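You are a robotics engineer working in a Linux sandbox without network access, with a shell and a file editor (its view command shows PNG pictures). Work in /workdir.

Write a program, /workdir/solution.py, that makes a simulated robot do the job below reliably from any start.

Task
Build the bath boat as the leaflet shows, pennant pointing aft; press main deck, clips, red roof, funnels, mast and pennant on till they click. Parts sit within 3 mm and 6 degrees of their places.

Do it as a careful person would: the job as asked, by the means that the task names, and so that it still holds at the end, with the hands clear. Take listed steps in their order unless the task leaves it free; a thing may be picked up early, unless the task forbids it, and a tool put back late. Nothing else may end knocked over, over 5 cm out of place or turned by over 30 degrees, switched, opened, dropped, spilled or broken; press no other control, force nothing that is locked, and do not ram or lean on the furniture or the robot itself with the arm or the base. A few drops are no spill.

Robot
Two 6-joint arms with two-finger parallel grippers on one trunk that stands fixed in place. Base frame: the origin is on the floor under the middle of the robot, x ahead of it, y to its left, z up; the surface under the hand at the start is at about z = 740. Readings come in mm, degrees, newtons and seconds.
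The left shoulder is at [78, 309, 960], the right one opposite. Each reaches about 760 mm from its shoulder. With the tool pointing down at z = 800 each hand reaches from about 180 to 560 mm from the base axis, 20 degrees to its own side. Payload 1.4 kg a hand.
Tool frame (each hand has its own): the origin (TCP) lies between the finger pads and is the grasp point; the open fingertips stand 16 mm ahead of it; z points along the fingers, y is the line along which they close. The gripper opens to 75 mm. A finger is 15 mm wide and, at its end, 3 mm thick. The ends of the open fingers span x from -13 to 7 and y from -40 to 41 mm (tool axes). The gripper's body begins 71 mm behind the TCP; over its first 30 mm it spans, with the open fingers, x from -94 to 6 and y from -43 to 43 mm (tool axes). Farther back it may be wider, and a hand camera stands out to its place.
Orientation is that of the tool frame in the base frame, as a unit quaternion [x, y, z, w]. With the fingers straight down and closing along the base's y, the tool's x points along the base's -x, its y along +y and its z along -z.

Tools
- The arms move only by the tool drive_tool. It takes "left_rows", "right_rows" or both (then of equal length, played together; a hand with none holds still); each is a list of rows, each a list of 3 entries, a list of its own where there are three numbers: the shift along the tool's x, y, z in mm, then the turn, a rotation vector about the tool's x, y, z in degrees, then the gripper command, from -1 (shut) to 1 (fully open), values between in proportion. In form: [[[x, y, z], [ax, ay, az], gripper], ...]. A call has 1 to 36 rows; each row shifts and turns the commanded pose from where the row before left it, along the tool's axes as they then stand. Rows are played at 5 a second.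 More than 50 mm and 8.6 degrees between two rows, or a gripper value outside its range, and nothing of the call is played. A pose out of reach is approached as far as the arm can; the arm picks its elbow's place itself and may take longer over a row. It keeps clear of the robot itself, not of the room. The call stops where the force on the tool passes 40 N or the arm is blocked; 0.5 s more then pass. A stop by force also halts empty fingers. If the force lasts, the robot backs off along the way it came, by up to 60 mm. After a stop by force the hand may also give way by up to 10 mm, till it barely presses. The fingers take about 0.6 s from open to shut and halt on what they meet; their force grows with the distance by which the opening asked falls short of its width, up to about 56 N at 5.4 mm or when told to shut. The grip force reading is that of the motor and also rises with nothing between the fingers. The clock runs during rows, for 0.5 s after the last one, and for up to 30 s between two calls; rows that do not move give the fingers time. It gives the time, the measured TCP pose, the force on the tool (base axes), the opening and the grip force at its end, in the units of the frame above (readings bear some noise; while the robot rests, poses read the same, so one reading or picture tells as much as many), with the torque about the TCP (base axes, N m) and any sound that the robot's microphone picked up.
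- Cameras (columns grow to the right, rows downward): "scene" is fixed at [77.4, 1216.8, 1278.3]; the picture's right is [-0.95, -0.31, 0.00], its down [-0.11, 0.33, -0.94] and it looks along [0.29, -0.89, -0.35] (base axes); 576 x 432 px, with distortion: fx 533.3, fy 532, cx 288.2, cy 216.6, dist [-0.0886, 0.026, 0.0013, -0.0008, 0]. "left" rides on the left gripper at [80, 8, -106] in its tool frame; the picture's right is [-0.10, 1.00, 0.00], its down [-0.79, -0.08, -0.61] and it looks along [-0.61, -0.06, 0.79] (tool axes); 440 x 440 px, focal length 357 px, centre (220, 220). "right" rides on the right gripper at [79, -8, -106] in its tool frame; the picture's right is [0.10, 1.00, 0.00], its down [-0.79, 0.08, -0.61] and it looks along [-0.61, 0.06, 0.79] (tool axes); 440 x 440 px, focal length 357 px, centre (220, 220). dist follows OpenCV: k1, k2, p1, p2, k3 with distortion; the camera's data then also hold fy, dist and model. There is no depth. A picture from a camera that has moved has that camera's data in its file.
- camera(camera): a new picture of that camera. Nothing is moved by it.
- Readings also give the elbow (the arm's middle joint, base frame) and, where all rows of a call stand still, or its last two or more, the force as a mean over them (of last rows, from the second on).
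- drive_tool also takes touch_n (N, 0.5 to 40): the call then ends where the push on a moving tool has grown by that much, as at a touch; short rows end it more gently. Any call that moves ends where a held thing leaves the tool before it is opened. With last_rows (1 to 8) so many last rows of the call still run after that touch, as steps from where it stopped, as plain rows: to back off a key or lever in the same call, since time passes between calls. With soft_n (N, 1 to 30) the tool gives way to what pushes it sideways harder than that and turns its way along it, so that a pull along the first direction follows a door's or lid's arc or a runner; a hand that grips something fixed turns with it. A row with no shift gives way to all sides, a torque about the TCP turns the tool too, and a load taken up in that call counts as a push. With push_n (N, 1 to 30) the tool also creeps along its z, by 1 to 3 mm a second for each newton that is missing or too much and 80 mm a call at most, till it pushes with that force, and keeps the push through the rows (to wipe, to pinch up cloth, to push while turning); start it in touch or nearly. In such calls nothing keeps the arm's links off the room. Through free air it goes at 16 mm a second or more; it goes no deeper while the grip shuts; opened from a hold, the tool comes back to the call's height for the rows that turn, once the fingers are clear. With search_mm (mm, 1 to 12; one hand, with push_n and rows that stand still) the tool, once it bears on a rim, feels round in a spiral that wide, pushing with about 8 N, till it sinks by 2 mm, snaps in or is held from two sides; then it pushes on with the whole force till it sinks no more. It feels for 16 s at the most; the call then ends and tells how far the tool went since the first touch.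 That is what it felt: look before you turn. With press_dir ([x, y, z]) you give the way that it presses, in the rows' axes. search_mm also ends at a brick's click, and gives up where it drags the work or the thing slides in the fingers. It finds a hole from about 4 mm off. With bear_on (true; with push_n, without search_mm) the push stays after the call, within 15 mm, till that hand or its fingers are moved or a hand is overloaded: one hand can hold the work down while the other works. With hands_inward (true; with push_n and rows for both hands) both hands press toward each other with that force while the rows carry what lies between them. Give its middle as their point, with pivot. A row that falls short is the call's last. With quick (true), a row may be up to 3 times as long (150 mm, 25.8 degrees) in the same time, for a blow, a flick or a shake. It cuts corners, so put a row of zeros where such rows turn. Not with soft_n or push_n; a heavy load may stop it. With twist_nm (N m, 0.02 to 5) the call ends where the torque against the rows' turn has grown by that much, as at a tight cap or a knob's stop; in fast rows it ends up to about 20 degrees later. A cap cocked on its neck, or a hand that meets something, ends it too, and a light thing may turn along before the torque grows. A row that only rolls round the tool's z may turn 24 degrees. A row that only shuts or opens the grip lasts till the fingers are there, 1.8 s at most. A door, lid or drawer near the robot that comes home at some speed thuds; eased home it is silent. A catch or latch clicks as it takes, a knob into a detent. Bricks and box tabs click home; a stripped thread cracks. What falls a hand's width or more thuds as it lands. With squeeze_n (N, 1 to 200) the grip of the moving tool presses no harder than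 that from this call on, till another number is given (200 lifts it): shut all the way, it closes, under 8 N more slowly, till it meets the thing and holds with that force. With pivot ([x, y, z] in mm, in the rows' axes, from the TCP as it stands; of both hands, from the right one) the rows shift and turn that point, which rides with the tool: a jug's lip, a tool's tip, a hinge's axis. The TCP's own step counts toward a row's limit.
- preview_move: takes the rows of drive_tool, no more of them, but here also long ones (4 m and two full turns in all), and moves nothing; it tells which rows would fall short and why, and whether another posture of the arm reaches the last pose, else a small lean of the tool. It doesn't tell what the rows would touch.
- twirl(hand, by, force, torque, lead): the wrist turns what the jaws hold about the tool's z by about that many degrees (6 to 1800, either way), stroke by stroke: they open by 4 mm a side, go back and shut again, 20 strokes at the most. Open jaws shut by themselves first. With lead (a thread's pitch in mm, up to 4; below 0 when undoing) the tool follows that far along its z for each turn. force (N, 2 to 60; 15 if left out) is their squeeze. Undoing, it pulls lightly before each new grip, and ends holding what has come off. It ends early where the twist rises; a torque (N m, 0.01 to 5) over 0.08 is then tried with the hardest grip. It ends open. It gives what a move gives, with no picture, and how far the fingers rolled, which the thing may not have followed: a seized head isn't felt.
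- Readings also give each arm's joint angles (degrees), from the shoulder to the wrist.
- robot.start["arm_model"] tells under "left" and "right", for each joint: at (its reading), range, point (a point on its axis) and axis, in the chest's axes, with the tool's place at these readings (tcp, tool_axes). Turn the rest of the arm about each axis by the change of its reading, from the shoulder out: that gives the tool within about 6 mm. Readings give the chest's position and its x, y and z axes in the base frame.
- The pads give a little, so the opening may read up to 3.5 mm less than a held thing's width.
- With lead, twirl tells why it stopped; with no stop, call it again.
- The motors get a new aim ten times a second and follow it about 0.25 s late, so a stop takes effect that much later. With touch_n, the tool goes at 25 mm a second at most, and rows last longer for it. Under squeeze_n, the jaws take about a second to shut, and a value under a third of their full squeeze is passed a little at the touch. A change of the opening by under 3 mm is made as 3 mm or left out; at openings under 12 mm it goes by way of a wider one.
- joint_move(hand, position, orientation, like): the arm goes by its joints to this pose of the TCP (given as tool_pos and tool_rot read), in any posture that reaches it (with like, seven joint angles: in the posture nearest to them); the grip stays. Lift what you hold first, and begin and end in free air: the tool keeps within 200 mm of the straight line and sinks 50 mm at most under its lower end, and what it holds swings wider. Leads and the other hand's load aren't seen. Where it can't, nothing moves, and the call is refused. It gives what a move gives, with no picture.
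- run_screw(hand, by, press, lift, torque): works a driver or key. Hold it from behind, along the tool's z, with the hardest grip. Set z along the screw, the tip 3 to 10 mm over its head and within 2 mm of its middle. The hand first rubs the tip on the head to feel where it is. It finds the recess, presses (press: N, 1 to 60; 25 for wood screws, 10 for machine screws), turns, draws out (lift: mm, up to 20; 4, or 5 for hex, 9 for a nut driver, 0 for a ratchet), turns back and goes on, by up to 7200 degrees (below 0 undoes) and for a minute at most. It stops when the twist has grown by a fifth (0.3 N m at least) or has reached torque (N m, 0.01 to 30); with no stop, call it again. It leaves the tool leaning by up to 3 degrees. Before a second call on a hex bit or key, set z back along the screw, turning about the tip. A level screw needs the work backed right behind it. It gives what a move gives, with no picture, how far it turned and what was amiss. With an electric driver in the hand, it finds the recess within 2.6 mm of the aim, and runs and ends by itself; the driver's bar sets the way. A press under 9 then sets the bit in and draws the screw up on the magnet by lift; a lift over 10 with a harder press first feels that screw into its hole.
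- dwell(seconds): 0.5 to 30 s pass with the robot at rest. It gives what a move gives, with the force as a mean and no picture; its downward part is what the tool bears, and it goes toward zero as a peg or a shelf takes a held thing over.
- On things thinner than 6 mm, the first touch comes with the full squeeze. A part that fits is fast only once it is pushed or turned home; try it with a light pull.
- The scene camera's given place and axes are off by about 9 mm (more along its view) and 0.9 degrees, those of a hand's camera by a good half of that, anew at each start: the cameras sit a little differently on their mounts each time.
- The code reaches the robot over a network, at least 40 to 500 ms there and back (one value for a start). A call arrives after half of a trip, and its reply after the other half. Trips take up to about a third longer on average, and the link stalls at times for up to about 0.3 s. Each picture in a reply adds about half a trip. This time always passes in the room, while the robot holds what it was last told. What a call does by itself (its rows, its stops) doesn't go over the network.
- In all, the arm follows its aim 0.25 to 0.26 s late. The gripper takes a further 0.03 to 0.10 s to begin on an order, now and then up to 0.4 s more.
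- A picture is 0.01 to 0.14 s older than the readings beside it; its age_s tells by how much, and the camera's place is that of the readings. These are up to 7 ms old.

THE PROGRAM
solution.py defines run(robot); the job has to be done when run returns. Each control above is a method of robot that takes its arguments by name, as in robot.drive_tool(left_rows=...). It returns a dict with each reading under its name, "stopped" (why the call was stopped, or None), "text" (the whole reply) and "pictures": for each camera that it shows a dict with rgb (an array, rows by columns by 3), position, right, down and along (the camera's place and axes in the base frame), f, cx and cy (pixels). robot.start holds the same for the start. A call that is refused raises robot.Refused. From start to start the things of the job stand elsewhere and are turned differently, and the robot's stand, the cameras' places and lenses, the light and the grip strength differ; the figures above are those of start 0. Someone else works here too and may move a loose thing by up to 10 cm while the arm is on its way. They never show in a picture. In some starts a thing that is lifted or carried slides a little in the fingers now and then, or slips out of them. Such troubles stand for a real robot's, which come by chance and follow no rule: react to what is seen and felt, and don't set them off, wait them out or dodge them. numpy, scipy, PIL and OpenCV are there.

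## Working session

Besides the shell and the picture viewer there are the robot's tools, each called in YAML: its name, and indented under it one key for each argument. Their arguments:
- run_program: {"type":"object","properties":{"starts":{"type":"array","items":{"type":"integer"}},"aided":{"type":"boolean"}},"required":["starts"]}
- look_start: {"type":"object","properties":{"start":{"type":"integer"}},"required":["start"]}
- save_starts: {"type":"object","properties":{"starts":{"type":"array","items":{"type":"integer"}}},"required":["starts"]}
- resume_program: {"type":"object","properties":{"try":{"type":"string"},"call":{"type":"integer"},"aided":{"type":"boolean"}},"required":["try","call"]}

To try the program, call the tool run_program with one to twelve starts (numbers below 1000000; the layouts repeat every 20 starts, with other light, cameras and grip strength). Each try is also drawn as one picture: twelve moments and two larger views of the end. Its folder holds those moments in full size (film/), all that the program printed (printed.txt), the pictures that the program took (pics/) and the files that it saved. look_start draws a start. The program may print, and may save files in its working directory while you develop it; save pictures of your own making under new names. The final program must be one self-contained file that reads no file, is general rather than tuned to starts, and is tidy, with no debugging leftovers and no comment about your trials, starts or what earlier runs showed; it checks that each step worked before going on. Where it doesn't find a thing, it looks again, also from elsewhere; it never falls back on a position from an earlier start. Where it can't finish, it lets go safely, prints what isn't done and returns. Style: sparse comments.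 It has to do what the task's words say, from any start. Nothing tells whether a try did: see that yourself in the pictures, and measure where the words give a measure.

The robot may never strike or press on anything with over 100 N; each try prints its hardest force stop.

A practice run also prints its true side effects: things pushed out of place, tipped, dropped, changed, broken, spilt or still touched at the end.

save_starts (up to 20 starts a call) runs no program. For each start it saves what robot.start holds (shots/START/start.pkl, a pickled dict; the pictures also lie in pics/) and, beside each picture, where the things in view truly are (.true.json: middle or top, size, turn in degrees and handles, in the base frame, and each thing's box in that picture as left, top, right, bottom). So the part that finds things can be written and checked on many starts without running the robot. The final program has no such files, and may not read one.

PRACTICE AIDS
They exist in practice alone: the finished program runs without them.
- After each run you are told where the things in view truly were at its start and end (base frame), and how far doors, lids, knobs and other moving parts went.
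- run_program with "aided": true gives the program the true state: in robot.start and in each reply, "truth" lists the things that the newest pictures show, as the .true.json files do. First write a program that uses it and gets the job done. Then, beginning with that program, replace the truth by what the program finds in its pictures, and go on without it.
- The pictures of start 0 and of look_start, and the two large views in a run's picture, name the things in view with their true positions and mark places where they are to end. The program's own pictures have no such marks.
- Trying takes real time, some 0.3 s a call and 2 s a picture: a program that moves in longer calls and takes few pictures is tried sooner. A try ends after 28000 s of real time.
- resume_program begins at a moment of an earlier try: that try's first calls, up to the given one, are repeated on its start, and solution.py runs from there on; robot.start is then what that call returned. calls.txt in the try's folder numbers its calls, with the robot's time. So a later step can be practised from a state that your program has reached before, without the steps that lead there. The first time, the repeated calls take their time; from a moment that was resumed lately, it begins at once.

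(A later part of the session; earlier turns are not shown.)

```bash
cd /workdir; export OMP_NUM_THREADS=1 OPENBLAS_NUM_THREADS=1; python3 dev/mk.py >/dev/null; (timeout 1500 python3 dev/t8.py 015 > /tmp/t8.txt 2>&1 &) ; sed -n 1,330p src/job.py | tail -n +200 | head -5; cat src/plan.py
```

```text
        near = [(x + dx, y + dy) for dx, dy in ((0, 0), (0, 80), (0, -80), (80, 0), (-80, 0))] if thing.sighted else survey
        rest = sorted(survey + FARTHER, key=lambda spot: np.hypot(spot[0] - x, spot[1] - y))
        for k, spot in enumerate(near + near[:1] + rest):
            if thing.trust and (not thing.fallen or self.examine(thing)):
                return
from world import *


PALM = np.array([[-94, -65, -200], [10, 65, -54]])
LENS = np.array([[-22, -22, -28], [22, 22, 4]])
SPARE_ROOM = ((490, 120), (490, 50), (490, -20), (540, 50), (300, 390), (300, -300))


def raised(T, by):
    return pose(p=(0, 0, by)) @ T


def facing(heading, pitch):
    return rot('z', heading) @ rot('y', -pitch) @ DOWN


def box_gap(points, low, high):
    return np.maximum(np.subtract(low, points), np.subtract(points, high)).max(1)


def lowest(hand, T, opening=75, load=None):
    """Height of the lowest point of the gripper at pose T, and of its load."""
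    corners = np.array([[5.1, 3, 16], [-2.7, 3, 16], [8, 4, 13], [-98, 24, -48], [10, 24, -54]]) + [0, opening / 2, 0]
    lens = apply(hand.mount, list(product(*LENS.T)))
    carried = [apply(load.local, load.shape.V)] if load else []
    return apply(T, np.vstack([corners, corners * [1, -1, 1], lens, *carried]))[:, 2].min()


def clearance(hand, T, points, opening, closed, floor):
    """Least distance to the points and to the floor, as the fingers at pose T close from one opening to another.

    What is far from the fingertips is known less well and counts as nearer."""
    bottom = lowest(hand, T, opening)
    p = apply(inv(T), points[(points[:, 2] > bottom - 30) & (np.abs(points - T[:3, 3]).max(1) < 180)])
    x, y, z = p[:, 0], np.abs(p[:, 1]), p[:, 2]
    far, outer = np.interp(z, FINGER[:, 0], FINGER[:, 2]), np.interp(z, FINGER[:, 0], FINGER[:, 4])
    slant = np.interp(z, (-46, -30), (0.4, 0.74))
    fingers = np.max([z - 16, x - 8.5, (far - x) * slant, closed / 2 - y, (y - opening / 2 - outer) * 0.95], 0)
    gaps = np.min([fingers, box_gap(p, *PALM), box_gap(apply(inv(hand.mount), p), *LENS)], 0)
    return np.min(gaps - np.clip(0.07 * (norm(p - FINGERTIP) - 40), 0, 4), initial=bottom - floor)


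def floor_under(shape, T):
    return np.clip(apply(T, shape.V)[:, 2].min(), TABLE, TRAY)


def ceiling(world, way):
    """A height above all that stands near a way or might have been pushed onto it."""
    tops, spots = [TRAY + (50 if all(thing.trust for thing in world.things) else 90)], np.array(way)[:, :2, 3]
    for thing in world.known():
        if not isinstance(thing.parent, Hand) and norm(spots - thing.centre[:2]).min() < 170 + thing.shape.radius:
            tops.append(apply(thing.pose, thing.shape.V)[:, 2].max())
    return max(tops) + 12


def margin(hand, T):
    return posture(hand.side, hand.reading_for(T))[2]


def bearing(side, point):
    x, y = np.subtract(point[:2], BASES[side][:2])
    return np.degrees(np.arctan2(y, x))


def sweep(side, start, end):
    """Poses from one to the other, on an arc about the arm's base and without a turn past the wrist's stop."""
    base = BASES[side]

    def polar(T):
        x, y, z = T[:3, 3] - base
        heading = bearing(side, T[:3, 3])
        R = rot('z', -heading) @ T[:3, :3] @ DOWN
        lean = Rotation.from_matrix(R @ rot('z', -yaw_of(R))).as_rotvec(degrees=True)
        return np.r_[np.hypot(x, y), z, heading, yaw_of(R), lean]

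    def cartesian(q):
        R = Rotation.from_rotvec(q[4:], degrees=True).as_matrix() @ rot('z', q[3]) @ DOWN
        return at(*base, q[2]) @ pose(R, (q[0], 0, q[1]))

    a, b = polar(start), polar(end)
    n = int(max(norm(start[:3, 3] - end[:3, 3]) / 30, norm((b - a)[3:]) / 12)) + 1
    return [cartesian(a + (b - a) * k / n) for k in range(1, n + 1)]


def above(hand, T, height, load=None):
    """The pose, raised till hand and load are above a height and leaned about the fingertips as the arm needs."""
    tip, best = apply(T, FINGERTIP), (-np.inf, T)
    heading = rot('z', bearing(hand.side, tip))
    for lean in (0, 4, -4, 8, -8, 14, -14, 20, 28, 36, 45):
        R = heading @ rot('y', -lean) @ heading.T
        leaned = pose(R, tip - R @ tip) @ T
        leaned = raised(leaned, max(height - lowest(hand, leaned, hand.opening if load else 75, load), 0))
        best = max(best, (margin(hand, leaned), leaned), key=lambda option: option[0])
        if best[0] > 9:
            break
    return best[1]


def route(world, hand, goal, load=None):
    """Straight up, over everything, and down to the goal."""
    way = [hand.pose, *sweep(hand.side, hand.pose, goal)]
    height = ceiling(world, way)
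    path = [above(hand, T, height, load) for T in way]
    climb = [above(hand, raised(hand.pose, 30), TABLE, load)] if path[0][2, 3] > hand.pose[2, 3] + 40 else []
    return [*climb, *path, goal] if path[-1][2, 3] > goal[2, 3] + 3 else [*climb, *path[:-1], goal]


def viewpoint(world, hand, spot, distance, turn=0):
    """A pose from which a spot shows just below the fingers, or None."""
    for farther, pitch in product((0, 30, 60, 90), range(10, 50, 5)):
        R = facing(bearing(hand.side, spot) + turn, pitch)
        T = pose(R, spot - R @ apply(hand.mount, (distance + farther) * unit(np.array([0, -0.32, 1]))))
        if margin(hand, T) > 10 and lowest(hand, T) > ceiling(world, [T]):
            return T
    return None


def next_try(sight, lags):
    """Where to feel for a seat next.

    A picture is least sure along the line of sight. A part that stopped lower than its seat's rim is
    taken to be that much nearer on this line; the tries spiral round the place that follows from it."""
    if not lags:
        return np.zeros(3)
    along, k = unit(sight * [1, 1, 0]), len(lags) - 1
    middle = np.clip(np.median(lags) * norm(sight[:2]) / abs(sight[2]), -2.5, 2.5) * (0.6 if k else 1)
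    u, v, _ = np.sqrt(k) * rot('z', 137.5 * k + 42.5)[0]
    return (middle + 0.85 * u) * along + 0.5 * v * np.cross(UP, along)


def free_spots(world, thing):
    """The places on the bare table where a part would have the most room, the best first."""
    points = world.obstacles([thing])[::5, :2]
    spots = [np.array([x, y, TABLE]) for x, y in SPARE_ROOM]
    rooms = [min(norm(points - spot[:2]).min() - thing.shape.radius, 45) for spot in spots]
    return [spot for spot, room in zip(spots, rooms) if room > max(rooms) - 15]


class Grasp:
    """A hand's hold on a part, and the pose to which it can carry it."""

    def __init__(self, hand, hold, width, goal, cost, spin=0):
        self.hand, self.hold, self.width, self.goal, self.cost, self.spin = hand, hold, width, goal, cost, spin
        self.opening, self.reading, self.stopover = min(width + 14, 75) if width else 0, 0.0, False

    def resembles(self, other):
        return self.hand is other.hand and norm(untwist(inv(self.hold) @ other.hold)) < 12


def cheapest(world, thing, grasps, failed=(), pressing=False):
    """The best of the grasps that has room both where the thing is and where it is to go."""
    others = world.obstacles([thing]), world.obstacles([t for t in world.known() if t.rests_on(thing)])
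    best = None
    for grasp in sorted(grasps, key=lambda grasp: grasp.cost):
        if best and grasp.cost > best.cost:
            break
        hand, places = grasp.hand, (thing.pose, grasp.goal)
        room = min(margin(hand, raised(T @ grasp.hold, by)) for T in places for by in (0, 45))
        if room < 3:
            continue
        grasp.cost += 6 * (room < 8)
        if pressing and margin(hand, straining(hand.side, grasp.goal @ grasp.hold, grasp.goal[:3, 3], 30)) < 2:
            grasp.cost += 3
        gap = min(clearance(hand, raised(T @ grasp.hold, by), points, grasp.opening, grasp.width - 3,
                            floor_under(thing.shape, T)) + 5 * (by > 0)
                  for T, points in zip(places, others) for by in (0, 20))
        grasp.cost += 0.6 * max(6 - gap, 0) + 2 * sum(map(grasp.resembles, failed))
        if gap > 0.5 and (best is None or grasp.cost < best.cost):
            best = grasp
    return best


def grasps_to(goal, hands, thing, grips, spins=(0,), pressing=False):
    """Ways within reach to hold an upright thing and bring it to a goal, which may be turned by one of the spins."""
    for rank, (point, width, headings) in enumerate(grips):
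        for heading, pitch, hand in product(headings, (*range(-5, 50, 5), 32.5), hands):
            R = facing(heading, pitch)
            hold = pose(R, point - R @ (FINGERTIP if width else FINGER_END))
            room = posture(hand.side, thing.pose @ hold)[2]
            for spin in spins if room > 0 else ():
                T = goal @ at(yaw=spin) @ hold
                least = min(room, posture(hand.side, T)[2])
                if least > 0:
                    cost = min(rank, 1) + 3 * (rank > 2) + abs(pitch - 8) / 15 + 75 / (least + 4)
                    cost += 5 * bool(spin) + abs(spin) / 60 + 6 * (headings is AROUND and thing.kind in SYMMETRY)
                    cost += max(LEAST_PITCH.get(thing.kind, pitch) - pitch, 0) / 2
                    cost += pressing * 4 * np.abs(give(hand.side, T, goal[:3, 3])[3:]).sum()
                    yield Grasp(hand, hold, width, goal @ at(yaw=spin), cost, spin)


def turns_left(kind, down):
    """How many quarter turns between the fingers bring a part from this side onto its foot."""
    side = np.abs(down).argmax()
    if side == 2:
        return 2 * (down[2] > 0)
    return 1 if any(abs(line[1 - side]) > 0.7 for *_, line in TURNING_GRIPS.get(kind, ())) else 2


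def turning_holds(thing):
    """Holds from above on a tumbled part, with width and cost; the closing line should be one worth turning about."""
    kind, down = thing.kind, -thing.pose[2, :3]
    for point, width, line in TURNING_GRIPS.get(kind, ()):
        frame = Rotation.align_vectors([line], [BEAM])[0].as_matrix()
        futile = min(turns_left(kind, sign * np.cross(line, down)) for sign in (1, -1)) >= turns_left(kind, down)
        for heading, pitch, depth in product(ACROSS, range(0, 360, 5), (4, 1)):
            R = frame @ facing(heading, pitch)
            if abs(down @ line) < 0.5 and R[:, 2] @ down > 0.55:
                yield pose(R, point - R @ (FINGERTIP - depth * UP)), width, 10 * futile - depth / 3


def grasps_to_turn(spots, hands, thing):
    """Ways to turn a tumbled part about the line along which the fingers close, and let it down on the table.

    One that lies too awkwardly for this is first laid down unturned, with that line toward the arm."""
    shape, down, floor = thing.shape, -thing.pose[2, :3], floor_under(thing.shape, thing.pose)
    body = apply(thing.pose, shape.skin[::3])
    for (hold, width, awkward), hand in product(turning_holds(thing), hands):
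        T = thing.pose @ hold
        room = posture(hand.side, T)[2]
        if room < 8 or clearance(hand, T, body, width + 14, width + 3, floor) < 0.5:
            continue
        for pitch in range(-55, 80, 5):
            downs = [hold[:3, :3] @ -facing(0, pitch + error)[2] for error in (0, -5, 5)]
            sides = [shape.falls_on(d) for d in downs]
            left, fall = max(turns_left(thing.kind, side) for side in sides), np.degrees(norm(sides[0] - downs[0]))
            gains = fall < 35 and left < turns_left(thing.kind, down)
            elsewhere = [spot for spot in spots if norm(spot - thing.centre) > 60 and norm(downs[0] - down) < 0.05]
            cost = 20 * left + fall / 3 + awkward + 3 * abs(T[2, 0] - 0.2) + abs(pitch) / 30
            for spot, turn in product(spots if gains else elsewhere, (90, -90, 70, -70)):
                goal = shape.laid(facing(bearing(hand.side, spot) + turn, pitch) @ hold[:3, :3].T, spot)
                least = min(room, posture(hand.side, goal @ hold)[2])
                if least > 8 and lowest(hand, goal @ hold, width + 14) > TABLE + 1:
                    yield Grasp(hand, hold, width, goal, cost + 2 * (abs(turn) < 90) + 75 / (least + 4))


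def grasps_to_shift(spots, hands, thing):
    """Ways to pinch a part across its middle, however it lies, and lay it down in the open as it is."""
    corners = apply(thing.pose, thing.shape.V)
    tip = np.r_[thing.centre[:2], max(thing.centre[2] - 3, floor_under(thing.shape, thing.pose) + 4)]
    for hand, turn, pitch in product(hands, range(-90, 91, 10), range(0, 50, 5)):
        R = facing(bearing(hand.side, tip) + turn, pitch)
        T, span = pose(R, tip - R @ FINGERTIP), corners @ R[:, 1]
        room = posture(hand.side, T)[2]
        for spot in spots if room > 5 and np.ptp(span) < 62 else ():
            hold = inv(thing.pose) @ T @ at(y=(span.max() + span.min()) / 2 - tip @ R[:, 1])
            goal = thing.shape.laid(facing(bearing(hand.side, spot) + turn, pitch) @ hold[:3, :3].T, spot)
            least = min(room, posture(hand.side, goal @ hold)[2])
            if least > 5:
                yield Grasp(hand, hold, np.ptp(span), goal, np.ptp(span) / 2 + 75 / (least + 4))
```

```bash
cd /workdir; cat src/world.py
```

```text
from kin import *

# Doubts of an arm's readings: joint offsets, shift of its base, sag, place of the fingers, play of the joints.
ARM_DOUBT = np.r_[0.6, 1.0, 1.0, 2.5, 1.5, 2.0, 8.0, 3.0, 3.0, 0.7, 0.7, 1.2, 1.5, [1.0] * 3, [0.4] * 3, [0.13] * 6]
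LOOSE, FALLEN, PERCHED = (30, 30, 0.5, 0.4, 0.4, 30), (30, 30, 3, 4, 4, 30), (30, 30, 15, 12, 12, 30)
SLIP, JOLT, ASKEW = (3, 0.3, 3, 1.5, 8, 1.5), (4, 4, 1, 1, 1, 2), (4, 4, 3, 5, 5, 6)
GOOD_FIT, FIRST_FIT, SURE_FIT = 0.38, 0.5, 0.72


def spread(T, sigma, frame=None):
    """Covariance, in the frame T, of moves along the base's axes or along those of another frame."""
    B = adjoint(inv(T) @ (pose(p=T[:3, 3]) if frame is None else frame))
    return B * np.square(sigma) @ B.T


class Frame:
    pose = np.eye(4)

    def lever(self, size):
        return np.zeros((6, size))


TABLE_TOP = Frame()


class Thing:
    def __init__(self, kind, key, first):
        self.kind, self.key, self.slot = kind, key, slice(first, first + 6)
        self.shape = SHAPES[kind]
        self.parent, self.local = None, at(500, 0, TRAY)
        self.sighted = self.placed = self.handled = self.fallen = False
        self.trust = 0.0
        self.laid_up = np.zeros(3)  # where its top pointed when it was laid down
        self.least_share = 0.3 if self.shape.radius > 100 else 0.6

    @property
    def pose(self):
        return (self.parent or TABLE_TOP).pose @ self.local

    @property
    def centre(self):
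        return apply(self.pose, self.shape.centre)

    def lever(self, size):
        """How the pose, in its own frame, follows the estimated quantities."""
        M = adjoint(inv(self.local)) @ self.parent.lever(size)
        M[:, self.slot] += np.eye(6)
        return M

    def adjust(self, step):
        self.local = self.local @ twist(step[self.slot])

    def rests_on(self, other):
        return self is other or isinstance(self.parent, Thing) and self.parent.rests_on(other)

    def meets(self, shape, T):
        between = inv(self.pose) @ T
        return any((np.abs(apply(place, a.skin[::5]) - b.centre) < np.ptp(b.V, axis=0) / 2).all(1).mean() > 0.04
                   for a, b, place in ((shape, self.shape, between), (self.shape, shape, inv(between))))


class Hand:
    """Where a hand truly is: its reading, put right by the estimated errors of its arm."""

    def __init__(self, side, first):
        self.side, self.slot = side, slice(first, first + len(ARM_DOUBT))
        self.errors = np.zeros(len(ARM_DOUBT))
        self.read = self.pose = self.mount = self.given_mount = np.eye(4)
        self.opening = 75.0
        self.warmth = np.zeros(1)

    def loads(self, T):
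        axes, points, _ = posture(self.side, T)
        return axes, points, (np.cross(apply(T, [-40, 0, -110]) - points, -UP) * axes).sum(1)[1:5] / 300

    def truly(self, T):
        axes, points, load = self.loads(T)
        e = self.errors
        T = bent(T, axes, points, e[:6] + e[19:] + np.r_[0, load * e[9:13], 0])
        return pose(p=e[6:9]) @ T @ twist(e[13:19])

    def reading_for(self, T):
        read = T
        for _ in range(4):
            read = read @ twist(untwist(inv(self.truly(read)) @ T))
        return read

    def lever(self, size):
        axes, points, load = self.loads(self.read)
        R = self.read[:3, :3]
        J = np.c_[np.radians(np.cross(axes, self.read[:3, 3] - points)) @ R, axes @ R].T
        M = np.zeros((6, size))
        M[:, self.slot] = np.hstack([J, np.r_[R.T, np.zeros((3, 3))], J[:, 1:5] * load, np.eye(6), J])
        return M

    def adjust(self, step):
        self.errors = self.errors + step[self.slot]
        self.pose = self.truly(self.read)


class World:
    """Kalman filter over the errors of both arms and the poses of all parts."""

    def __init__(self):
        n = len(ARM_DOUBT)
        self.hands = {'left': Hand('left', 0), 'right': Hand('right', n)}
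        kinds = ['hull'] + [step.kind for step in STEPS]
        self.things = [Thing(kind, f'{kind} {i}', 2 * n + 6 * i) for i, kind in enumerate(kinds)]
        self.hull, self.stands = self.things[0], np.zeros((0, 3))
        self.size = 2 * n + 6 * len(kinds)
        self.cov = np.diag(np.r_[ARM_DOUBT, ARM_DOUBT, np.zeros(6 * len(kinds))] ** 2)

    def known(self):
        return [thing for thing in self.things if thing.parent]

    def boat(self):
        return [thing for thing in self.known() if thing.rests_on(self.hull)]

    def obstacles(self, without):
        things = [t for t in self.known() if t not in without and not isinstance(t.parent, Hand)]
        return np.vstack([self.stands] + [apply(t.pose, t.shape.skin) for t in things])

    def bears(self, thing, T):
        """Whether at that pose there would be something for a thing to rest on."""
        points = apply(T, thing.shape.skin[::3])
        low, gap = points[:, 2].min(), cKDTree(self.obstacles([thing])).query(points, distance_upper_bound=10)[0].min()
        return low > TABLE - 8 and (low < TRAY + 10 or gap < 10) and not self.in_cradle(thing, T)

    def in_cradle(self, thing, T):
        return (norm(self.stands - apply(T, thing.shape.centre)) < 10).any()

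    def note(self, hand, read):
        """Take a new reading; the farther the arm went, the less is known of its play."""
        moved = norm(untwist(inv(hand.read) @ read) * [1, 1, 1, 4, 4, 4])
        if moved > 0.4:
            keep, play = np.exp(-moved / 12), np.arange(hand.slot.stop - 6, hand.slot.stop)
            hand.errors[-6:] *= keep
            self.cov[play] *= keep
            self.cov[:, play] *= keep
            drift = (0.015 * ARM_DOUBT[:-6]) ** 2 * min(moved, 300) / 100
            self.cov[hand.slot, hand.slot] += np.diag(np.r_[drift, (1 - keep ** 2) * ARM_DOUBT[-6:] ** 2])
        hand.read, hand.pose = read, hand.truly(read)

    def doubt(self, thing, sigma, frame=None):
        self.cov[thing.slot, thing.slot] += spread(thing.pose, sigma, frame)

    def put(self, thing, parent, T, sigma, frame=None):
        thing.parent, thing.local = parent, inv(parent.pose) @ T
        self.cov[thing.slot], self.cov[:, thing.slot] = 0, 0
        self.doubt(thing, sigma, frame)

    def align(self, thing, goal):
        """Of the frames in which a part looks the same, take the one that is turned least from a goal."""
        twins = [at(yaw=yaw) @ pose(rot('y', roll)) for yaw in range(0, 360, SYMMETRY.get(thing.kind, 90))
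                 for roll in range(0, 360, 60 if thing.kind == 'wheel' else 360)]
        turn = max(twins, key=lambda turn: np.trace(inv(goal) @ thing.pose @ turn))
        B, thing.local = adjoint(inv(turn)), thing.local @ turn
        self.cov[thing.slot] = B @ self.cov[thing.slot]
        self.cov[:, thing.slot] = self.cov[:, thing.slot] @ B.T

    def relative(self, thing, other):
        """Pose of a thing as seen from a hand or another thing, its lever and its covariance."""
        T = inv(other.pose) @ thing.pose
        M = thing.lever(self.size) - adjoint(inv(T)) @ other.lever(self.size)
        return T, M, M @ self.cov @ M.T + 1e-6 * np.eye(6)

    def fuse(self, thing, hand, seen, H):
        for _ in range(2):
            T, M, S = self.relative(thing, hand)
            step = self.cov @ M.T @ np.linalg.solve(S, untwist(inv(T) @ seen))
            for item in self.known() + list(self.hands.values()):
                item.adjust(step)
        gain = M @ self.cov
        self.cov = self.cov - gain.T @ np.linalg.solve(np.eye(6) + H @ S, H) @ gain
        self.cov = (self.cov + self.cov.T) / 2


Landing = namedtuple('Landing', 'evidence odds pose fit')


class Fit:
    def __init__(self, T, H=None, score=0.0, points=0, strain=0.0, extent=1.0):
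        self.T, self.H, self.score, self.points, self.strain = T, H, score, points, strain
        self.good = score > GOOD_FIT and strain < 40
        self.merit = score * np.exp(-0.005 * strain) * np.sqrt(extent)


class View:
    """One picture of a hand's camera, and the fitting of parts to it."""

    def __init__(self, world, hand, rgb):
        if len(hand.warmth) < 20000:
            hand.warmth = np.r_[hand.warmth, warmth_of(rgb)]
        self.world, self.hand, self.picture = world, hand, Picture(rgb, np.median(hand.warmth))
        self.gripper = gripper_shape(hand.opening), inv(hand.mount)
        self.seen, self.missed = {}, set()

    def __contains__(self, thing):
        return thing in self.seen

    def from_base(self):
        return inv(self.hand.pose @ self.hand.mount)

    def scene(self, without=()):
        C = self.from_base()
        return {'gripper': self.gripper, **{t.key: (t.shape, C @ t.pose) for t in self.world.known() if t not in without}}

    def grazes(self, fit):
        return self.from_base()[:3, 2] @ unit(fit.T[:3, 3]) > -0.26

    def edges(self, group, T, scene):
        """The visible edge points of things that move as one, in the frame of the first, which is at T."""
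        places = [inv(group[0].pose) @ thing.pose for thing in group] if group[1:] else [np.eye(4)]
        scene = {**scene, **{thing.key: (thing.shape, T @ place) for thing, place in zip(group, places)}}
        step = np.clip(group[0].shape.radius * FOCAL / max(T[2, 3], 50) / 25, 2.0, 5.0)
        tables = [visible_edges(thing.key, scene, self.from_base()[:3, 2], step) for thing in group]
        for s, place in zip(tables, places):
            s['P'] = apply(place, s['P'])
        return {key: np.concatenate([s[key] for s in tables]) for key in tables[0]}

    def starts(self, s, T, S):
        """Poses to fit from: the best places on a grid over the directions in which the prior is widest."""
        s = pick(s, slice(None, None, len(s['P']) // 130 + 1))
        uv = project(apply(T, s['P']))
        axes = np.linalg.cholesky(S).T
        moves = np.array([project(apply(T @ twist(0.01 * v), s['P'])) - uv for v in axes]) / 0.01
        across = (moves * s['n']).sum(2)
        ways = np.linalg.svd(across)[0].T
        spreads = np.percentile(np.abs(ways @ across), 92, axis=1)
        grids = [np.arange(-n, n + 1) * step / max(spread, 0.1)
                 for spread, step, most in zip(spreads, (2.5, 2.5, 5), (16, 16, 2))
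                 for n in [int(min(2.5 * spread / step, most))]]
        steps = np.stack(np.meshgrid(*grids), -1).reshape(-1, 3)
        steps = steps[norm(steps) < 3]
        score = self.picture.agreement(s, uv[:, None] + np.einsum('gk,knd->ngd', steps @ ways[:3], moves, optimize=True))
        score *= np.exp(-0.025 * norm(steps) ** 2)
        found, least = [], 0.8 * score.max()
        while len(found) < 3 and score.max() > least:
            best = steps[score.argmax()]
            found.append(T @ twist(best @ ways[:3] @ axes))
            score[norm((steps - best) * spreads[:3]) < 6] = 0
        return found, max(min(spreads[0], 2.5), spreads[3])

    def refine(self, group, T, prior, S, scene, reaches, expected):
        stiffness, s, laid = np.linalg.inv(S), None, T
        for reach in reaches:
            if s is None or np.abs(project(apply(T, s['P'])) - project(apply(laid, s['P']))).max() > 3:
                s, laid = self.edges(group, T, scene), T
                if len(s['P']) < 12:
                    return Fit(T)
            offset, strength = self.picture.match(s, project(apply(T, s['P'])), reach)
            H, g = edge_terms(s, T, offset, edge_weight(offset, strength, reach), group[0].kind not in SYMMETRY)
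            T = T @ twist(np.linalg.solve(H + stiffness, g + stiffness @ untwist(inv(T) @ prior)))
        weight = np.where(s['inner'] == s['outer'], 0.5, 1.0)
        score = np.average(strength * np.exp(-0.5 * (offset / 1.1) ** 2), weights=weight)
        error = untwist(inv(prior) @ T)
        return Fit(T, H, score, len(offset), error @ stiffness @ error, min(len(offset) / expected, 1))

    def fit(self, group, prior, S, scene, near=False):
        """The pose near a prior one (camera frame, covariance S) at which the edges match best."""
        s = self.edges(group, prior, scene)
        if len(s['P']) < 12:
            return Fit(prior)
        starts, slack = ([], 2) if near else self.starts(s, prior, S)
        reaches = [r for r in (9, 6, 4) if r < 2.5 * slack] + [3, 2, 2]
        fits = [self.refine(group, T, prior, S, scene, reaches, len(s['P'])) for T in starts or [prior]]
        best = max(fits, key=lambda fit: fit.merit)
        if 0.3 < best.score < SURE_FIT:
            fits.append(self.refine(group, best.T, prior, S, scene, (12, 9, 9, 6, 4, 3, 2, 2), len(s['P'])))
        return max(fits, key=lambda fit: fit.merit)

    def follow(self, thing, jolts=(), riders=(), near=False):
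        """Fit a thing where it is expected; with jolts (covariances), also try whether it has been shifted."""
        T, _, S = self.world.relative(thing, self.hand)
        group, prior, scene = [thing, *riders], inv(self.hand.mount) @ T, self.scene()
        fit, shifted = self.fit(group, prior, S, scene, near), 0
        for jolt, doubtful in zip(jolts if fit.points else (), (0.8, 0.5)):
            other = self.fit(group, prior, S + jolt, scene) if fit.merit < doubtful else fit
            if other.good and other.merit > 1.1 * fit.merit and other.points > 25:
                fit, shifted = other, jolt
        if thing.parent is TABLE_TOP and self.mistakes(thing, fit):
            fit.good = False
        if fit.good or thing.parent is self.hand and fit.score > 0.25 and fit.strain < 12:
            loose = thing.parent is TABLE_TOP and thing is not self.world.hull
            blur = 0.4 if riders else 12 * max(SURE_FIT - fit.score, 0) * loose
            H = np.linalg.solve(np.eye(6) + fit.H * np.repeat([blur, blur / 2], 3) ** 2, fit.H)
            self.world.cov[thing.slot, thing.slot] += shifted
            self.world.fuse(thing, self.hand, self.hand.mount @ fit.T, H)
            self.seen[thing] = fit
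            self.missed.discard(thing)
        elif thing not in self.seen and fit.points > 25:
            if riders and fit.points > 150 or self.share(thing, prior, scene) > thing.least_share:
                self.missed.add(thing)
        return fit

    def mistakes(self, thing, fit):
        """Whether a fit has jumped onto the outline of a similar part."""
        centre = apply(inv(self.from_base()) @ fit.T, thing.shape.centre)
        return any(other.trust and norm(other.centre - centre) < 10 < norm(thing.centre - centre)
                   for other in self.world.known())

    def share(self, thing, T, scene):
        """The part of a thing that lies in the picture and is not hidden."""
        X = apply(T, thing.shape.skin[::len(thing.shape.skin) // 60])
        uv = project(X)
        depth = cast(uv, {key: item for key, item in scene.items() if key != thing.key})[0]
        return (in_frame(uv) & (depth > X[:, 2] - 2)).mean()

    def likeness(self, thing, T, scene):
        """How well the picture inside a thing's outline suits it: the right colours, and no edges but its own."""
        uv = np.argwhere(silhouette(thing.shape, T, shrink=2))[:, ::-1] * 2 + 0.5
< truncated lines 312-397 >
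...  if score > 0 and len(guesses) < 3 and all(norm((T - other)[:3, 3]) > 20 for other in guesses):
                guesses.append(T)
        fits = [(T, self.fit(group, C @ T, spread(T, (6, 6, 1.5, 0.7, 0.7, 4)), scene)) for T in guesses]
        return max(fits, key=lambda option: option[1].score, default=(None, Fit(None)))

    def adopt(self, thing, guess, fit, doubt, riders=()):
        """Take a thing to rest where a fit puts it, at the height and tilt of the guess, if the picture bears it out."""
        world, T = self.world, inv(self.from_base()) @ fit.T
        before = thing.parent, thing.local, world.cov.copy()
        centre = apply(guess, thing.shape.centre)
        spot = self.on_plane(project(apply(fit.T, thing.shape.centre)), centre[2])
        world.put(thing, TABLE_TOP, at(*spot, yaw_of(T @ inv(guess))) @ at(*-centre) @ guess, doubt)
        if thing.kind == 'wheel':
            world.doubt(thing, (0, 0, 0, 0, 10, 0), thing.pose)
        if self.follow(thing, riders=self.showing(riders), near=True).good:
            thing.trust, thing.sighted = fit.score, True
            return True
        thing.parent, thing.local, world.cov = before
        return False

    def on_plane(self, uv, z):
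        C = self.hand.pose @ self.hand.mount
        ray = rays(np.asarray(uv, float)) @ C[:3, :3].T
        return C[:3, 3] + ray * (z - C[2, 3]) / np.minimum(ray[..., 2:], -0.05)

    def guesses(self, thing, rests, free):
        """Poses on the table at which the thing would fill a patch of its colour, best first."""
        shape, C = thing.shape, self.from_base()
        like = cv2.resize(self.picture.like[shape.colours[0]], None, fx=0.5, fy=0.5, interpolation=cv2.INTER_AREA) * free
        _, _, stats, middles = cv2.connectedComponentsWithStats((like > 0.5).astype(np.uint8))
        like, free = (np.pad(a, 110).astype(np.float32) for a in (like, free))
        found = []
        for patch, (area, middle) in enumerate(zip(stats[1:, 4], middles[1:] * 2 + 0.5)):
            for rest, turns in rests if area > 12 else ():
                centre = apply(rest, shape.centre)
                spot = self.on_plane(middle, centre[2])
                across = shape.radius * FOCAL / 2 / apply(C, spot)[2]
                for yaw in turns if reachable(spot, shape) and across > 6 and 0.08 < area / across ** 2 < 8 else ():
                    T = at(*spot, yaw) @ at(*-centre) @ rest
                    mask = silhouette(shape, C @ T, shape.colours[0], 2)
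                    x, y, w, h = cv2.boundingRect(mask)
                    inside = np.pad(mask[y:y + h, x:x + w], 3)
                    around = cv2.dilate(inside, np.ones((7, 7), np.uint8)) - inside
                    m = int(min(0.5 * across + 2, 100))
                    window = np.s_[y + 107 - m:y + 113 + h + m, x + 107 - m:x + 113 + w + m]
                    hit, shown, spill = (cv2.matchTemplate(a[window], b.astype(np.float32), cv2.TM_CCORR)
                                         for a, b in ((like, inside), (free, inside), (like, around)))
                    score = hit / (np.maximum(shown, 0.5 * inside.sum()) + spill + 0.3 * np.maximum(area - hit, 1))
                    dy, dx = np.unravel_index(score.argmax(), score.shape)
                    moved = self.on_plane(middle + 2 * np.array([dx - m, dy - m]), centre[2])
                    found.append((score.max(), patch, pose(p=moved - spot) @ T))
        best = []
        for score, patch, T in sorted(found, key=lambda f: -f[0]):
            rivals = [other for origin, other in best if origin == patch]
            if score > 0.4 and len(rivals) < 4 and all(np.abs(untwist(inv(T) @ other)).max() > 25 for other in rivals):
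                best.append((patch, T))
        return [T for _, T in best[:20]]

    def outlines(self, thing, rests, free):
        """Poses at which a part's edges lie over edges seen, tried all over the picture; no patch of colour is needed."""
        shape, C, found = thing.shape, self.from_base(), []
        tile = np.stack(np.meshgrid(*[np.arange(-54, 55, 3)] * 2), -1).reshape(-1, 2)
        for (rest, turns), middle in product(rests, product(range(55, SIDE, 110), (55, 165, 275))):
            centre, pixels = apply(rest, shape.centre), tile + middle
            spot, spots = self.on_plane(middle, centre[2]), self.on_plane(pixels, centre[2])
            shows = free[pixels[:, 1] // 2, pixels[:, 0] // 2] * [reachable(other, shape) for other in spots]
            for yaw in turns if shows.any() else ():
                T = at(*spot, yaw) @ at(*-centre) @ rest
                s = visible_edges(thing.key, {thing.key: (shape, C @ T)}, C[:3, 2])
                s = pick(s, slice(None, None, len(s['P']) // 80 + 1))
                if len(s['P']) > 20:
                    score = shows * self.picture.agreement(s, project(apply(C, apply(T, s['P'])[:, None] + spots - spot)))
                    found.append((score.max(), pose(p=spots[score.argmax()] - spot) @ T))
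        return [T for _, T in sorted(found, key=lambda f: -f[0])[:8]]

    def tracings(self, thing, rests, free):
        """Poses at which a flat part's upper edges lie over edges seen; its colour may be that of the table."""
        shape, C, half = thing.shape, self.from_base(), int(0.6 * thing.shape.radius)
        eye, middle = inv(C)[:3, 3], self.on_plane((MIDDLE, 130), TRAY)
        cells = middle + 2 * np.stack(np.meshgrid(*[np.arange(-100 - half, 101 + half)] * 2, 0), -1)[:, :, 0]
        field = self.picture.grain(project(apply(C, cells)), free)
        upper = shape.crease & (np.maximum(shape.n1[:, 2], shape.n2[:, 2]) > 0.9)
        found = []
        for (rest, _), yaw in product(rests, range(0, 360, 5)):
            centre = apply(rest, shape.centre)
            T = at(*self.on_plane((MIDDLE, 130), centre[2]), yaw) @ at(*-centre) @ rest
            sight = apply(T, shape.V) - eye
            flat = (eye + sight * (TRAY - eye[2]) / sight[:, 2:] - middle)[:, :2] / 2 + half
            score = cv2.matchTemplate(field, strokes(flat[shape.a[upper]], flat[shape.b[upper]], 2 * half + 1), cv2.TM_CCORR)
            y, x = np.unravel_index(score.argmax(), score.shape)
            shift = (cells[y + half, x + half] - middle) * (centre[2] - eye[2]) / (TRAY - eye[2])
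            found.append((score.max(), pose(p=shift) @ T))
        return [T for _, T in sorted(found, key=lambda f: -f[0])[:4]]

    def sightings(self, thing, scene, free, thorough):
        """Guesses at a standing thing that the picture bears out, each with its fit and its doubt."""
        by_edges = self.tracings if thing.shape.radius > 100 else self.outlines
        for find, least in [(self.guesses, FIRST_FIT)] + [(by_edges, FIRST_FIT + 0.08)] * thorough:
            for guess in find(thing, ways_to_lie(thing)[0], free):
                fit = self.fit([thing], self.from_base() @ guess, spread(guess, (5, 5, 3, 1.5, 1.5, 7)), scene)
                if fit.score > least and self.convinces(thing, fit, scene):
                    fit.score *= min(self.share(thing, fit.T, scene) + 0.15, 1)
                    if COLOURS[thing.shape.colours[0]] not in DRAB or self.likeness(thing, fit.T, scene) > 0.58:
                        yield guess, fit, LOOSE

    def convinces(self, thing, fit, scene):
        return (fit.score > FIRST_FIT and fit.points >= 40 and not self.grazes(fit)
                and self.share(thing, fit.T, scene) > thing.least_share)

    def weigh(self, thing, guess, S, scene):
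        """The fit from a guess, and how much speaks for it."""
        fit = self.fit([thing], self.from_base() @ guess, S, scene)
        shows = fit.points >= 30 and self.share(thing, fit.T, scene) > 0.3
        return fit, fit.merit * self.likeness(thing, fit.T, scene) if shows else 0.0

    def landings(self, thing, scene):
        """How a fallen part may lie, on any side or askew on something; the likeliest way first."""
        C, shape, found = self.from_base(), thing.shape, []
        free = 1 - np.max([silhouette(*item, None if key == 'gripper' else shape.colours[0], 2)
                           for key, item in scene.items()], 0)
        find = self.tracings if thing.kind == 'deck' else self.guesses
        for rests, perched in product(ways_to_lie(thing), (False, True)):
            for guess in find(thing, askew(shape, rests) if perched else rests, free):
                sight = pose(C[:3, :3].T if perched else None, apply(guess, shape.centre))
                S = spread(guess, (3, 3, 20, 12, 12, 12) if perched else (5, 5, 3, 4, 4, 7), sight)
                fit, evidence = self.weigh(thing, guess, S, scene)
                T = inv(C) @ fit.T
                odds = (0.85 if perched else 1) * (0.92 if tilt_of(T) > 45 else 1)
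                if evidence and self.world.bears(thing, T):
                    found.append(Landing(odds * evidence, odds, T, fit))
        return sorted(found, key=lambda landing: -landing.evidence)

    def fallen_sightings(self, thing, scene):
        return [(way.pose, way.fit, PERCHED) for way in self.landings(thing, scene)
                if way.evidence > 0.26 and self.convinces(thing, way.fit, scene)][:1]

    def search(self, wanted=()):
        """Look for lost and doubtful things anywhere in the picture; where two claim one spot, the better fit wins."""
        world = self.world
        things = [t for t in world.things if t.trust < SURE_FIT and t.parent in (None, TABLE_TOP)
                  and not (t is world.hull and (t.trust > 0.6 or world.boat()[1:]))]
        scene = self.scene(things)
        free = 1 - np.max([silhouette(*item, shrink=2) for item in scene.values()], 0)
        claims = []
        for kind, thing in {t.kind: t for t in sorted(things, key=lambda t: (t.fallen, t in wanted))}.items():
            thorough = thing in wanted and not thing.trust
            sightings = self.fallen_sightings(thing, scene) if thing.fallen else self.sightings(thing, scene, free, thorough)
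            claims += [(kind, *sighting) for sighting in sightings]
        for kind, guess, fit, doubt in sorted(claims, key=lambda claim: -claim[2].score):
            T = inv(self.from_base()) @ fit.T
            clash = [thing for thing in world.known() if thing.trust and thing.meets(SHAPES[kind], T)
                     and (doubt is LOOSE or thing.kind == kind)]
            thing = min((t for t in things if t.kind == kind),
                        key=lambda t: (t not in clash, t.trust, norm((t.pose - T)[:3, 3]) if t.parent else 150))
            weaker = all(t in things and t.trust < fit.score - 0.08 for t in clash + [thing])
            possible = reachable(T[:3, 3], thing.shape) and not world.in_cradle(thing, T)
            if weaker and possible and self.adopt(thing, guess, fit, doubt):
                for other in set(clash) - {thing}:
                    other.parent, other.trust = None, 0.0
                    self.seen.pop(other, None)


def verdict(views, thing, spot):
    """The pose of a fallen part near a spot that suits all views best, and how well it does."""
    scenes, best = [view.scene([thing]) for view in views], (0.0, None)
    for k, view in enumerate(views):
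        near = [way for way in view.landings(thing, scenes[k])
                if norm(apply(way.pose, thing.shape.centre) - spot) < 30 + thing.shape.radius][:5]
        if thing in view:
            near.append(Landing(0, 0.8, inv(view.from_base()) @ view.seen[thing].T, view.seen[thing]))
        for way in near:
            # The view before settles how far off the part is.
            sight = pose(view.from_base()[:3, :3].T, apply(way.pose, thing.shape.centre))
            fit = views[k - 1].weigh(thing, way.pose, spread(way.pose, (2, 2, 15, 4, 4, 4), sight), scenes[k - 1])[0]
            for T in way.pose, inv(views[k - 1].from_base()) @ fit.T:
                S = spread(T, (2.5, 2.5, 2.5, 2, 2, 3))
                odds = way.odds * (1.25 if T[:3, 2] @ thing.laid_up > 0.7 else 1)
                evidence = odds * np.mean([v.weigh(thing, T, S, scene)[1] for v, scene in zip(views, scenes)])
                best = max(best, (evidence, T), key=lambda option: option[0])
    return best


def reachable(spot, shape):
    return spot[0] > 150 and abs(spot[1]) < 620 and np.hypot(spot[0] - 60, abs(spot[1]) - 300) < 630 + shape.radius / 2


def ways_to_lie(thing):
    """For each side that may be down, the foot first: poses, each with the turns about the vertical to try it at."""
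    kind, shape, period = thing.kind, thing.shape, SYMMETRY.get(thing.kind, 1)
    turns = -90 + wrap(np.arange(0, period, 10), period)
    floor = (TABLE + TRAY) / 2
    T = at(z=floor - shape.V[:, 2].min() if thing.fallen else STAND_HEIGHT.get(kind, TRAY))
    ways = [[(T @ pose(rot('y', roll)), turns) for roll in ((-20, 0, 20) if kind == 'wheel' else (0,))]]
    if thing.fallen and kind in TURNING_GRIPS:
        sides = [rot('z', a)[:, 0] - k * UP for a in range(0, period, 90) for k in (0, 1)] + [UP] * (kind in SYMMETRY)
        sides = [shape.falls_on(side) for side in sides]
        for down in np.unique(np.round(np.array(sides) * [1, kind in SYMMETRY, 1], 2), axis=0):
            R = Rotation.align_vectors([-UP], [down])[0].as_matrix()
            ways += [[(shape.laid(R, floor * UP), np.arange(0, 360, 10))]] * bool(down[2] > -0.9)
    return ways


def askew(shape, rests):
    leans = [np.eye(3)] + [rot(axis, sign * min(22, 1400 / shape.radius)) for axis, sign in product('xy', (1, -1))]
    return [(shape.laid(lean @ rests[0][0][:3, :3], height * UP), np.arange(0, 360, 15))
            for lean, height in product(leans, TRAY + np.array([5, 35, 65]))]


def find_mount(mount, shots):
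    """The camera's place on the hand, from the outline of the fingers at several openings, and how well it fits."""
    def outlines(T, step):
        for picture, opening in shots:
            s = visible_edges('gripper', {'gripper': (gripper_shape(opening), T)}, np.zeros(3), step)
            yield picture, pick(s, s['outline'] & (s['sharp'][:, 2] > -40))

    given, shifts = inv(mount), np.array(list(product(range(-16, 17), range(-16, 17), range(-32, 33, 4))))
    agreement = sum(picture.agreement(s, project(apply(given, s['P'])[:, None] + shifts))
                    for picture, s in outlines(given, 12))
    T = pose(p=shifts[agreement.argmax()]) @ given
    stiffness = adjoint(given).T @ np.diag(np.array([6, 6, 10, 0.6, 0.6, 0.6]) ** -2.0) @ adjoint(given)
    for reach in (12, 8, 6, 4, 3, 2, 2):
        H, g, scores = stiffness, stiffness @ untwist(inv(T) @ given), []
        for picture, s in outlines(T, 3):
            offset, strength = picture.match(s, project(apply(T, s['P'])), reach)
            terms = edge_terms(s, T, offset, edge_weight(offset, strength, reach))
            H, g = H + terms[0], g + terms[1]
            scores.append(np.mean(strength * np.exp(-0.5 * (offset / 1.1) ** 2)))
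        T = T @ twist(np.linalg.solve(H, g))
    return inv(T), min(scores)
```

```bash
cd /workdir; sed -n 95,184p src/parts.py; cat dev/mk.py; cat dev/exp_drop2.py; cat /tmp/t8.txt
```

```text
SYMMETRY = {'hull': 360, 'deck': 360, 'sun deck': 360, 'pennant': 360, 'wheelhouse': 90, 'roof': 90,
            'wheel': 180, 'motor': 180, 'ballast': 180, 'clip': 180, 'cabin': 180}
LOOSE_ON_TOP = ('life ring', 'orange sailor', 'green sailor', 'blue sailor', 'crown')
SHOULDERED = ('deck', 'mast')  # held just above a shoulder, so that sliding fingers still press
STAND_HEIGHT = {'hull': TABLE, 'wheel': 774.4, 'clip': 747.0}

# The leaflet's steps: name, kind, what carries it, its place there, how deep it engages, whether it clicks.
Step = namedtuple('Step', 'name kind base place depth clicks')
STEPS = [Step(*step) for step in (
    ('motor', 'motor', 'hull', (-53.8, 0, 5), 7, False),
    ('ballast', 'ballast', 'hull', (33, 0, 5), 7, False),
    ('deck', 'deck', 'hull', (20.8, 0, 34.8), 9, True),
    ('wheel', 'wheel', 'hull', (-127.9, 0, 29.6), 17, False),
    ('port clip', 'clip', 'hull', (-127.9, 40, 34.5), 8.5, True),
    ('starboard clip', 'clip', 'hull', (-127.9, -40, 34.5), 8.5, True),
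    ('cabin', 'cabin', 'deck', (-32, 0, 4.3), 16, False),
    ('sun deck', 'sun deck', 'cabin', (0, 0, 24.8), 6.2, False),
    ('life ring', 'life ring', 'sun deck', (-21.8, 0, 12.2), 12, False),
    ('wheelhouse', 'wheelhouse', 'sun deck', (20.2, 0, 12.2), 9.5, False),
    ('roof', 'roof', 'wheelhouse', (0, 0, 20.8), 6.2, True),
    ('orange sailor', 'orange sailor', 'deck', (65, 0, 4.3), 4.9, False),
    ('green sailor', 'green sailor', 'deck', (-98.2, 28.4, 4.3), 4.9, False),
    ('blue sailor', 'blue sailor', 'deck', (-98.2, -28.4, 4.3), 4.9, False),
    ('port funnel', 'funnel', 'deck', (33, 28, 4.3), 11, True),
    ('starboard funnel', 'funnel', 'deck', (33, -28, 4.3), 11, True),
    ('mast', 'mast', 'deck', (98, 0, 4.3), 10, True),
    ('pennant', 'pennant', 'mast', (0, 0, 69.8), 12.5, True),
    ('port crown', 'crown', 'port funnel', (0, 0, 56), 9.5, False),
    ('starboard crown', 'crown', 'starboard funnel', (0, 0, 56), 9.5, False),
)]

# Ways to hold a part: where the fingertips go, the width there, and the headings of the hand in the part's frame.
ALONG, ACROSS, AROUND = (90, -90), (0, 180), tuple(range(-180, 180, 15))
GRIPS = {
    'hull': [((-98.6, 0, 33), 8, ALONG), ((-98.7, 0, 40.3), 2.4, ALONG),
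             *[((x, y, 40.3), 2.4, ACROSS) for x in (0, -45) for y in (53.8, -53.8)]],
    'motor': [((0, 0, 10), 47.6, ALONG), ((0, 0, 10), 35.6, ACROSS)],
    'ballast': [((0, 0, 10), 61.4, ALONG), ((0, 0, 10), 30.1, ACROSS)],
    'deck': [((-32, 0, 8), 67.6, ALONG)],
    'wheel': [((0, 0, 10), 3, ALONG)],
    'clip': [((0, y, z), 25.4, ALONG) for z, y in ((10, 0), (10, 3.5), (10, -3.5), (12.5, 5), (12.5, -5))],
    'cabin': [((0, 0, 13), 48.7, ACROSS)],
    'sun deck': [((20, 0, 15), 26.6, ALONG), ((0, 0, 4), 55.3, ACROSS), ((-21.8, 0, 16), 13.4, AROUND)],
    'life ring': [((0, 0, 2.8), 32.6, AROUND)],
    'wheelhouse': [((0, 0, 12), 35.5, ALONG + ACROSS)],
    'roof': [((0, 0, 3.5), 42.3, ALONG + ACROSS), *[((0, y, 4.5), 42.3, ALONG) for y in (7, -7)],
             *[((x, 0, 4.5), 42.3, ACROSS) for x in (7, -7)]],
    'mast': [((0, 0, z), 11.6, AROUND) for z in (15.5, 32, 48)],
    'funnel': [((0, 0, z), 20, AROUND) for z in (24, 38)],
    'pennant': [((0, 0, 4), 14, (0, 15, -15, 180, 165, -165))],
    'crown': [((0, 0, 3), 24.8, AROUND)],
    **{colour + ' sailor': [((0, 0, 9), 22, AROUND)] for colour in ('orange', 'green', 'blue')},
}

# Held so, a part cannot be fitted, only laid down elsewhere.
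SHIFTING_GRIPS = {'deck': [((-12, 0, 8), 40.8, ACROSS)], 'clip': [((x, 0, 10), 11.9, ACROSS) for x in (0, 6, -6)]}
LEAST_PITCH = {'deck': 25}  # with the hand more upright, the part would hide its seat from the camera

# Ways to hold a part that has tumbled: the middle of the grip, its width, and the line along which it closes.
AXES = LENGTH, BEAM, UP = np.eye(3)
TURNING_GRIPS = {
    'motor': [((0, 0, 11), *across) for across in zip((47.6, 35.6, 22.6), AXES)],
    'ballast': [((0, 0, 10), *across) for across in zip((61.4, 30.1, 19.7), AXES)],
    'wheelhouse': [((0, 0, 13.5), *across) for across in zip((35.5, 35.5, 27), AXES)],
    'roof': [((0, 0, 6), *across) for across in zip((42.3, 42.3, 12), AXES)],
    'clip': [((0, 0, 12), *across) for across in zip((25.4, 11.9), AXES)],
    'cabin': [((0, 0, 15), 48.7, BEAM), *[((x, y, 15.4), 30.9, UP) for x in (28, -28) for y in (14, -14)]],
    'sun deck': [((20, 0, 19.5), 26.6, LENGTH), *[((x, 0, 6), 55.3, BEAM) for x in (0, 25, -25)],
                 *[((x, y, 6), 12.2, UP) for x in (34, -34) for y in (21, -21)]],
    'life ring': [((0, 0, 4.6), 32.6, BEAM)],
    'mast': [((0, 0, 40), 11.6, BEAM)],
    'funnel': [((0, 0, 32), 20, BEAM)],
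    'pennant': [((0, 0, 10), 14, rot('z', skew) @ LENGTH) for skew in (90, 25, -25)],
    'crown': [((0, 0, 6.7), 24.8, BEAM)],
    **{colour + ' sailor': [((0, 0, 14), 22, BEAM)] for colour in ('orange', 'green', 'blue')},
}

FINGERTIP, FINGER_END = np.array([0.5, 0.0, 16.0]), np.array([3.2, 0.0, 16.0])
# Sections of a finger in the tool frame: z, near x, far x, inner y, outer y.
FINGER = np.array([[-66, 8.8, -92, 3.0, 22.0], [-53, 8.8, -92, 2.8, 22.0], [-46, 8.8, -68, 2.6, 19.5],
                   [-36, 8.8, -49, 2.0, 15.2], [-24, 8.8, -39.4, 1.5, 10.2], [-12, 8.3, -28.4, 0.7, 6.1],
                   [-2, 8.4, -19.7, 0.1, 4.3], [6, 8.3, -12.7, -0.1, 3.0], [13, 8.0, -5.3, -0.2, 2.0],
                   [16, 5.1, -2.7, 0.1, 1.8]])


def gripper_shape(opening):
    fingers = [loft([level(np.array([[far, inner], [near, inner], [near, outer], [far, outer]])[::s] * [1, s]
                           + [0, s * opening / 2], z) for z, near, far, inner, outer in FINGER], 'finger')
               for s in (1, -1)]
    return Shape(*fingers, box(104, 150, -100, -64, 'finger', -42))
"""mk.py [final] [stop=name] [resume=path] [exp=file] : builds ../solution.py"""
import sys,re
a=dict(x.split('=',1) if '=' in x else (x,1) for x in sys.argv[1:])
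mods=['geo','vis','parts','kin','world','plan','job']
out=''
for m in mods:
    s=open(f'/workdir/src/{m}.py').read()
    s=re.sub(r'^from (%s) import \*\n'%'|'.join(mods),'',s,flags=re.M).strip('\n')
    out+=s+'\n\n\n'
out=out.rstrip('\n')+'\n'
if 'final' not in a:
    out+=f"\nSTOP_AT={a.get('stop')!r}\nRESUME={a.get('resume')!r}\nSAVE_WORLD={'save' in a}\n"+open('/workdir/dev/hook.py').read()
    out+='''
import sys as _sys, types as _types
_m = _types.ModuleType('solmod'); _m.__dict__.update(globals()); _sys.modules['solmod'] = _m
for _c in [v for v in list(globals().values()) if isinstance(v, type) and v.__module__ == Builder.__module__]: _c.__module__ = 'solmod'
Frame.__reduce__ = lambda s: 'TABLE_TOP'
Thing.__getstate__ = lambda s: {k: v for k, v in s.__dict__.items() if k != 'shape'}
Thing.__setstate__ = lambda s, d: s.__dict__.update(d, shape=SHAPES[d['kind']])
'''
    if 'exp' in a: out+=open(a['exp']).read()
open('/workdir/solution.py','w').write(out)
compile(out,'solution.py','exec')

SEED = 2
_rng = []
_insert = Builder.insert
DONE = set()
def insert(self, thing, step):
    if not _rng: _rng.append(np.random.default_rng(int(abs(self.robot.start['left_tool_pos'][0]) * 10) + SEED))
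    rng = _rng[0]
    if step.name not in DONE:
        DONE.add(step.name)
        if rng.random() < (0.45 if step.kind in ('motor', 'ballast', 'deck', 'cabin', 'sun deck', 'wheelhouse', 'roof', 'wheel') else 0.25):
            hand = thing.parent
            self.make_room(hand, step)
            T = raised(self.place_for(step), step.depth + 35) @ inv(thing.local)
            path = route(self.world, hand, above(hand, T, ceiling(self.world, [T]), thing), thing)
            k = int(rng.integers(1, min(len(path), 8) if rng.random() < 0.8 else len(path)))
            self.drive(hand, path[:k], step=35)
            self.drive(hand, path[k:k + 2], OPEN, step=35, rest=2)
            say('   dropped at', thing.pose[:3, 3], k, len(path))
            self.lose(thing, 'slipped (test)')
    return _insert(self, thing, step)
Builder.insert = insert
def assemble(self):
    out = []
    for step in STEPS:
        if step.name in self.named or step.base not in self.named: continue
        n, c = len(NOTES), CALLS[0]
        ok = self.persist(self.fit_part, step)
        tr = [x for x in NOTES[n:] if 'Trouble' in x]
        if tr: out.append('%d %s%s:%s%d' % (c, step.name, '*' * any('slipped' in x for x in tr), 'ok' if ok else 'FAIL', len(tr)))
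        if not ok and step.kind in ('motor', 'ballast', 'deck', 'wheel'): break
        if not ok: self.persist(self.clear_hands)
    stops = [x for x in NOTES if ' stop ' in x]
    NOTES.clear(); _print(' | '.join(out), '| stops', len(stops))
Builder.assemble = assemble
```

```bash
cd /workdir; export OMP_NUM_THREADS=1 OPENBLAS_NUM_THREADS=1; sleep 240; cat /tmp/t8.txt; pgrep -fa t8.py
```

```text
miss 0 false 0 ok 252 cpu/run 11, misses of trusted 0.00 err p50/90/max [4.2 6.3 9.5] trust 0.828
```

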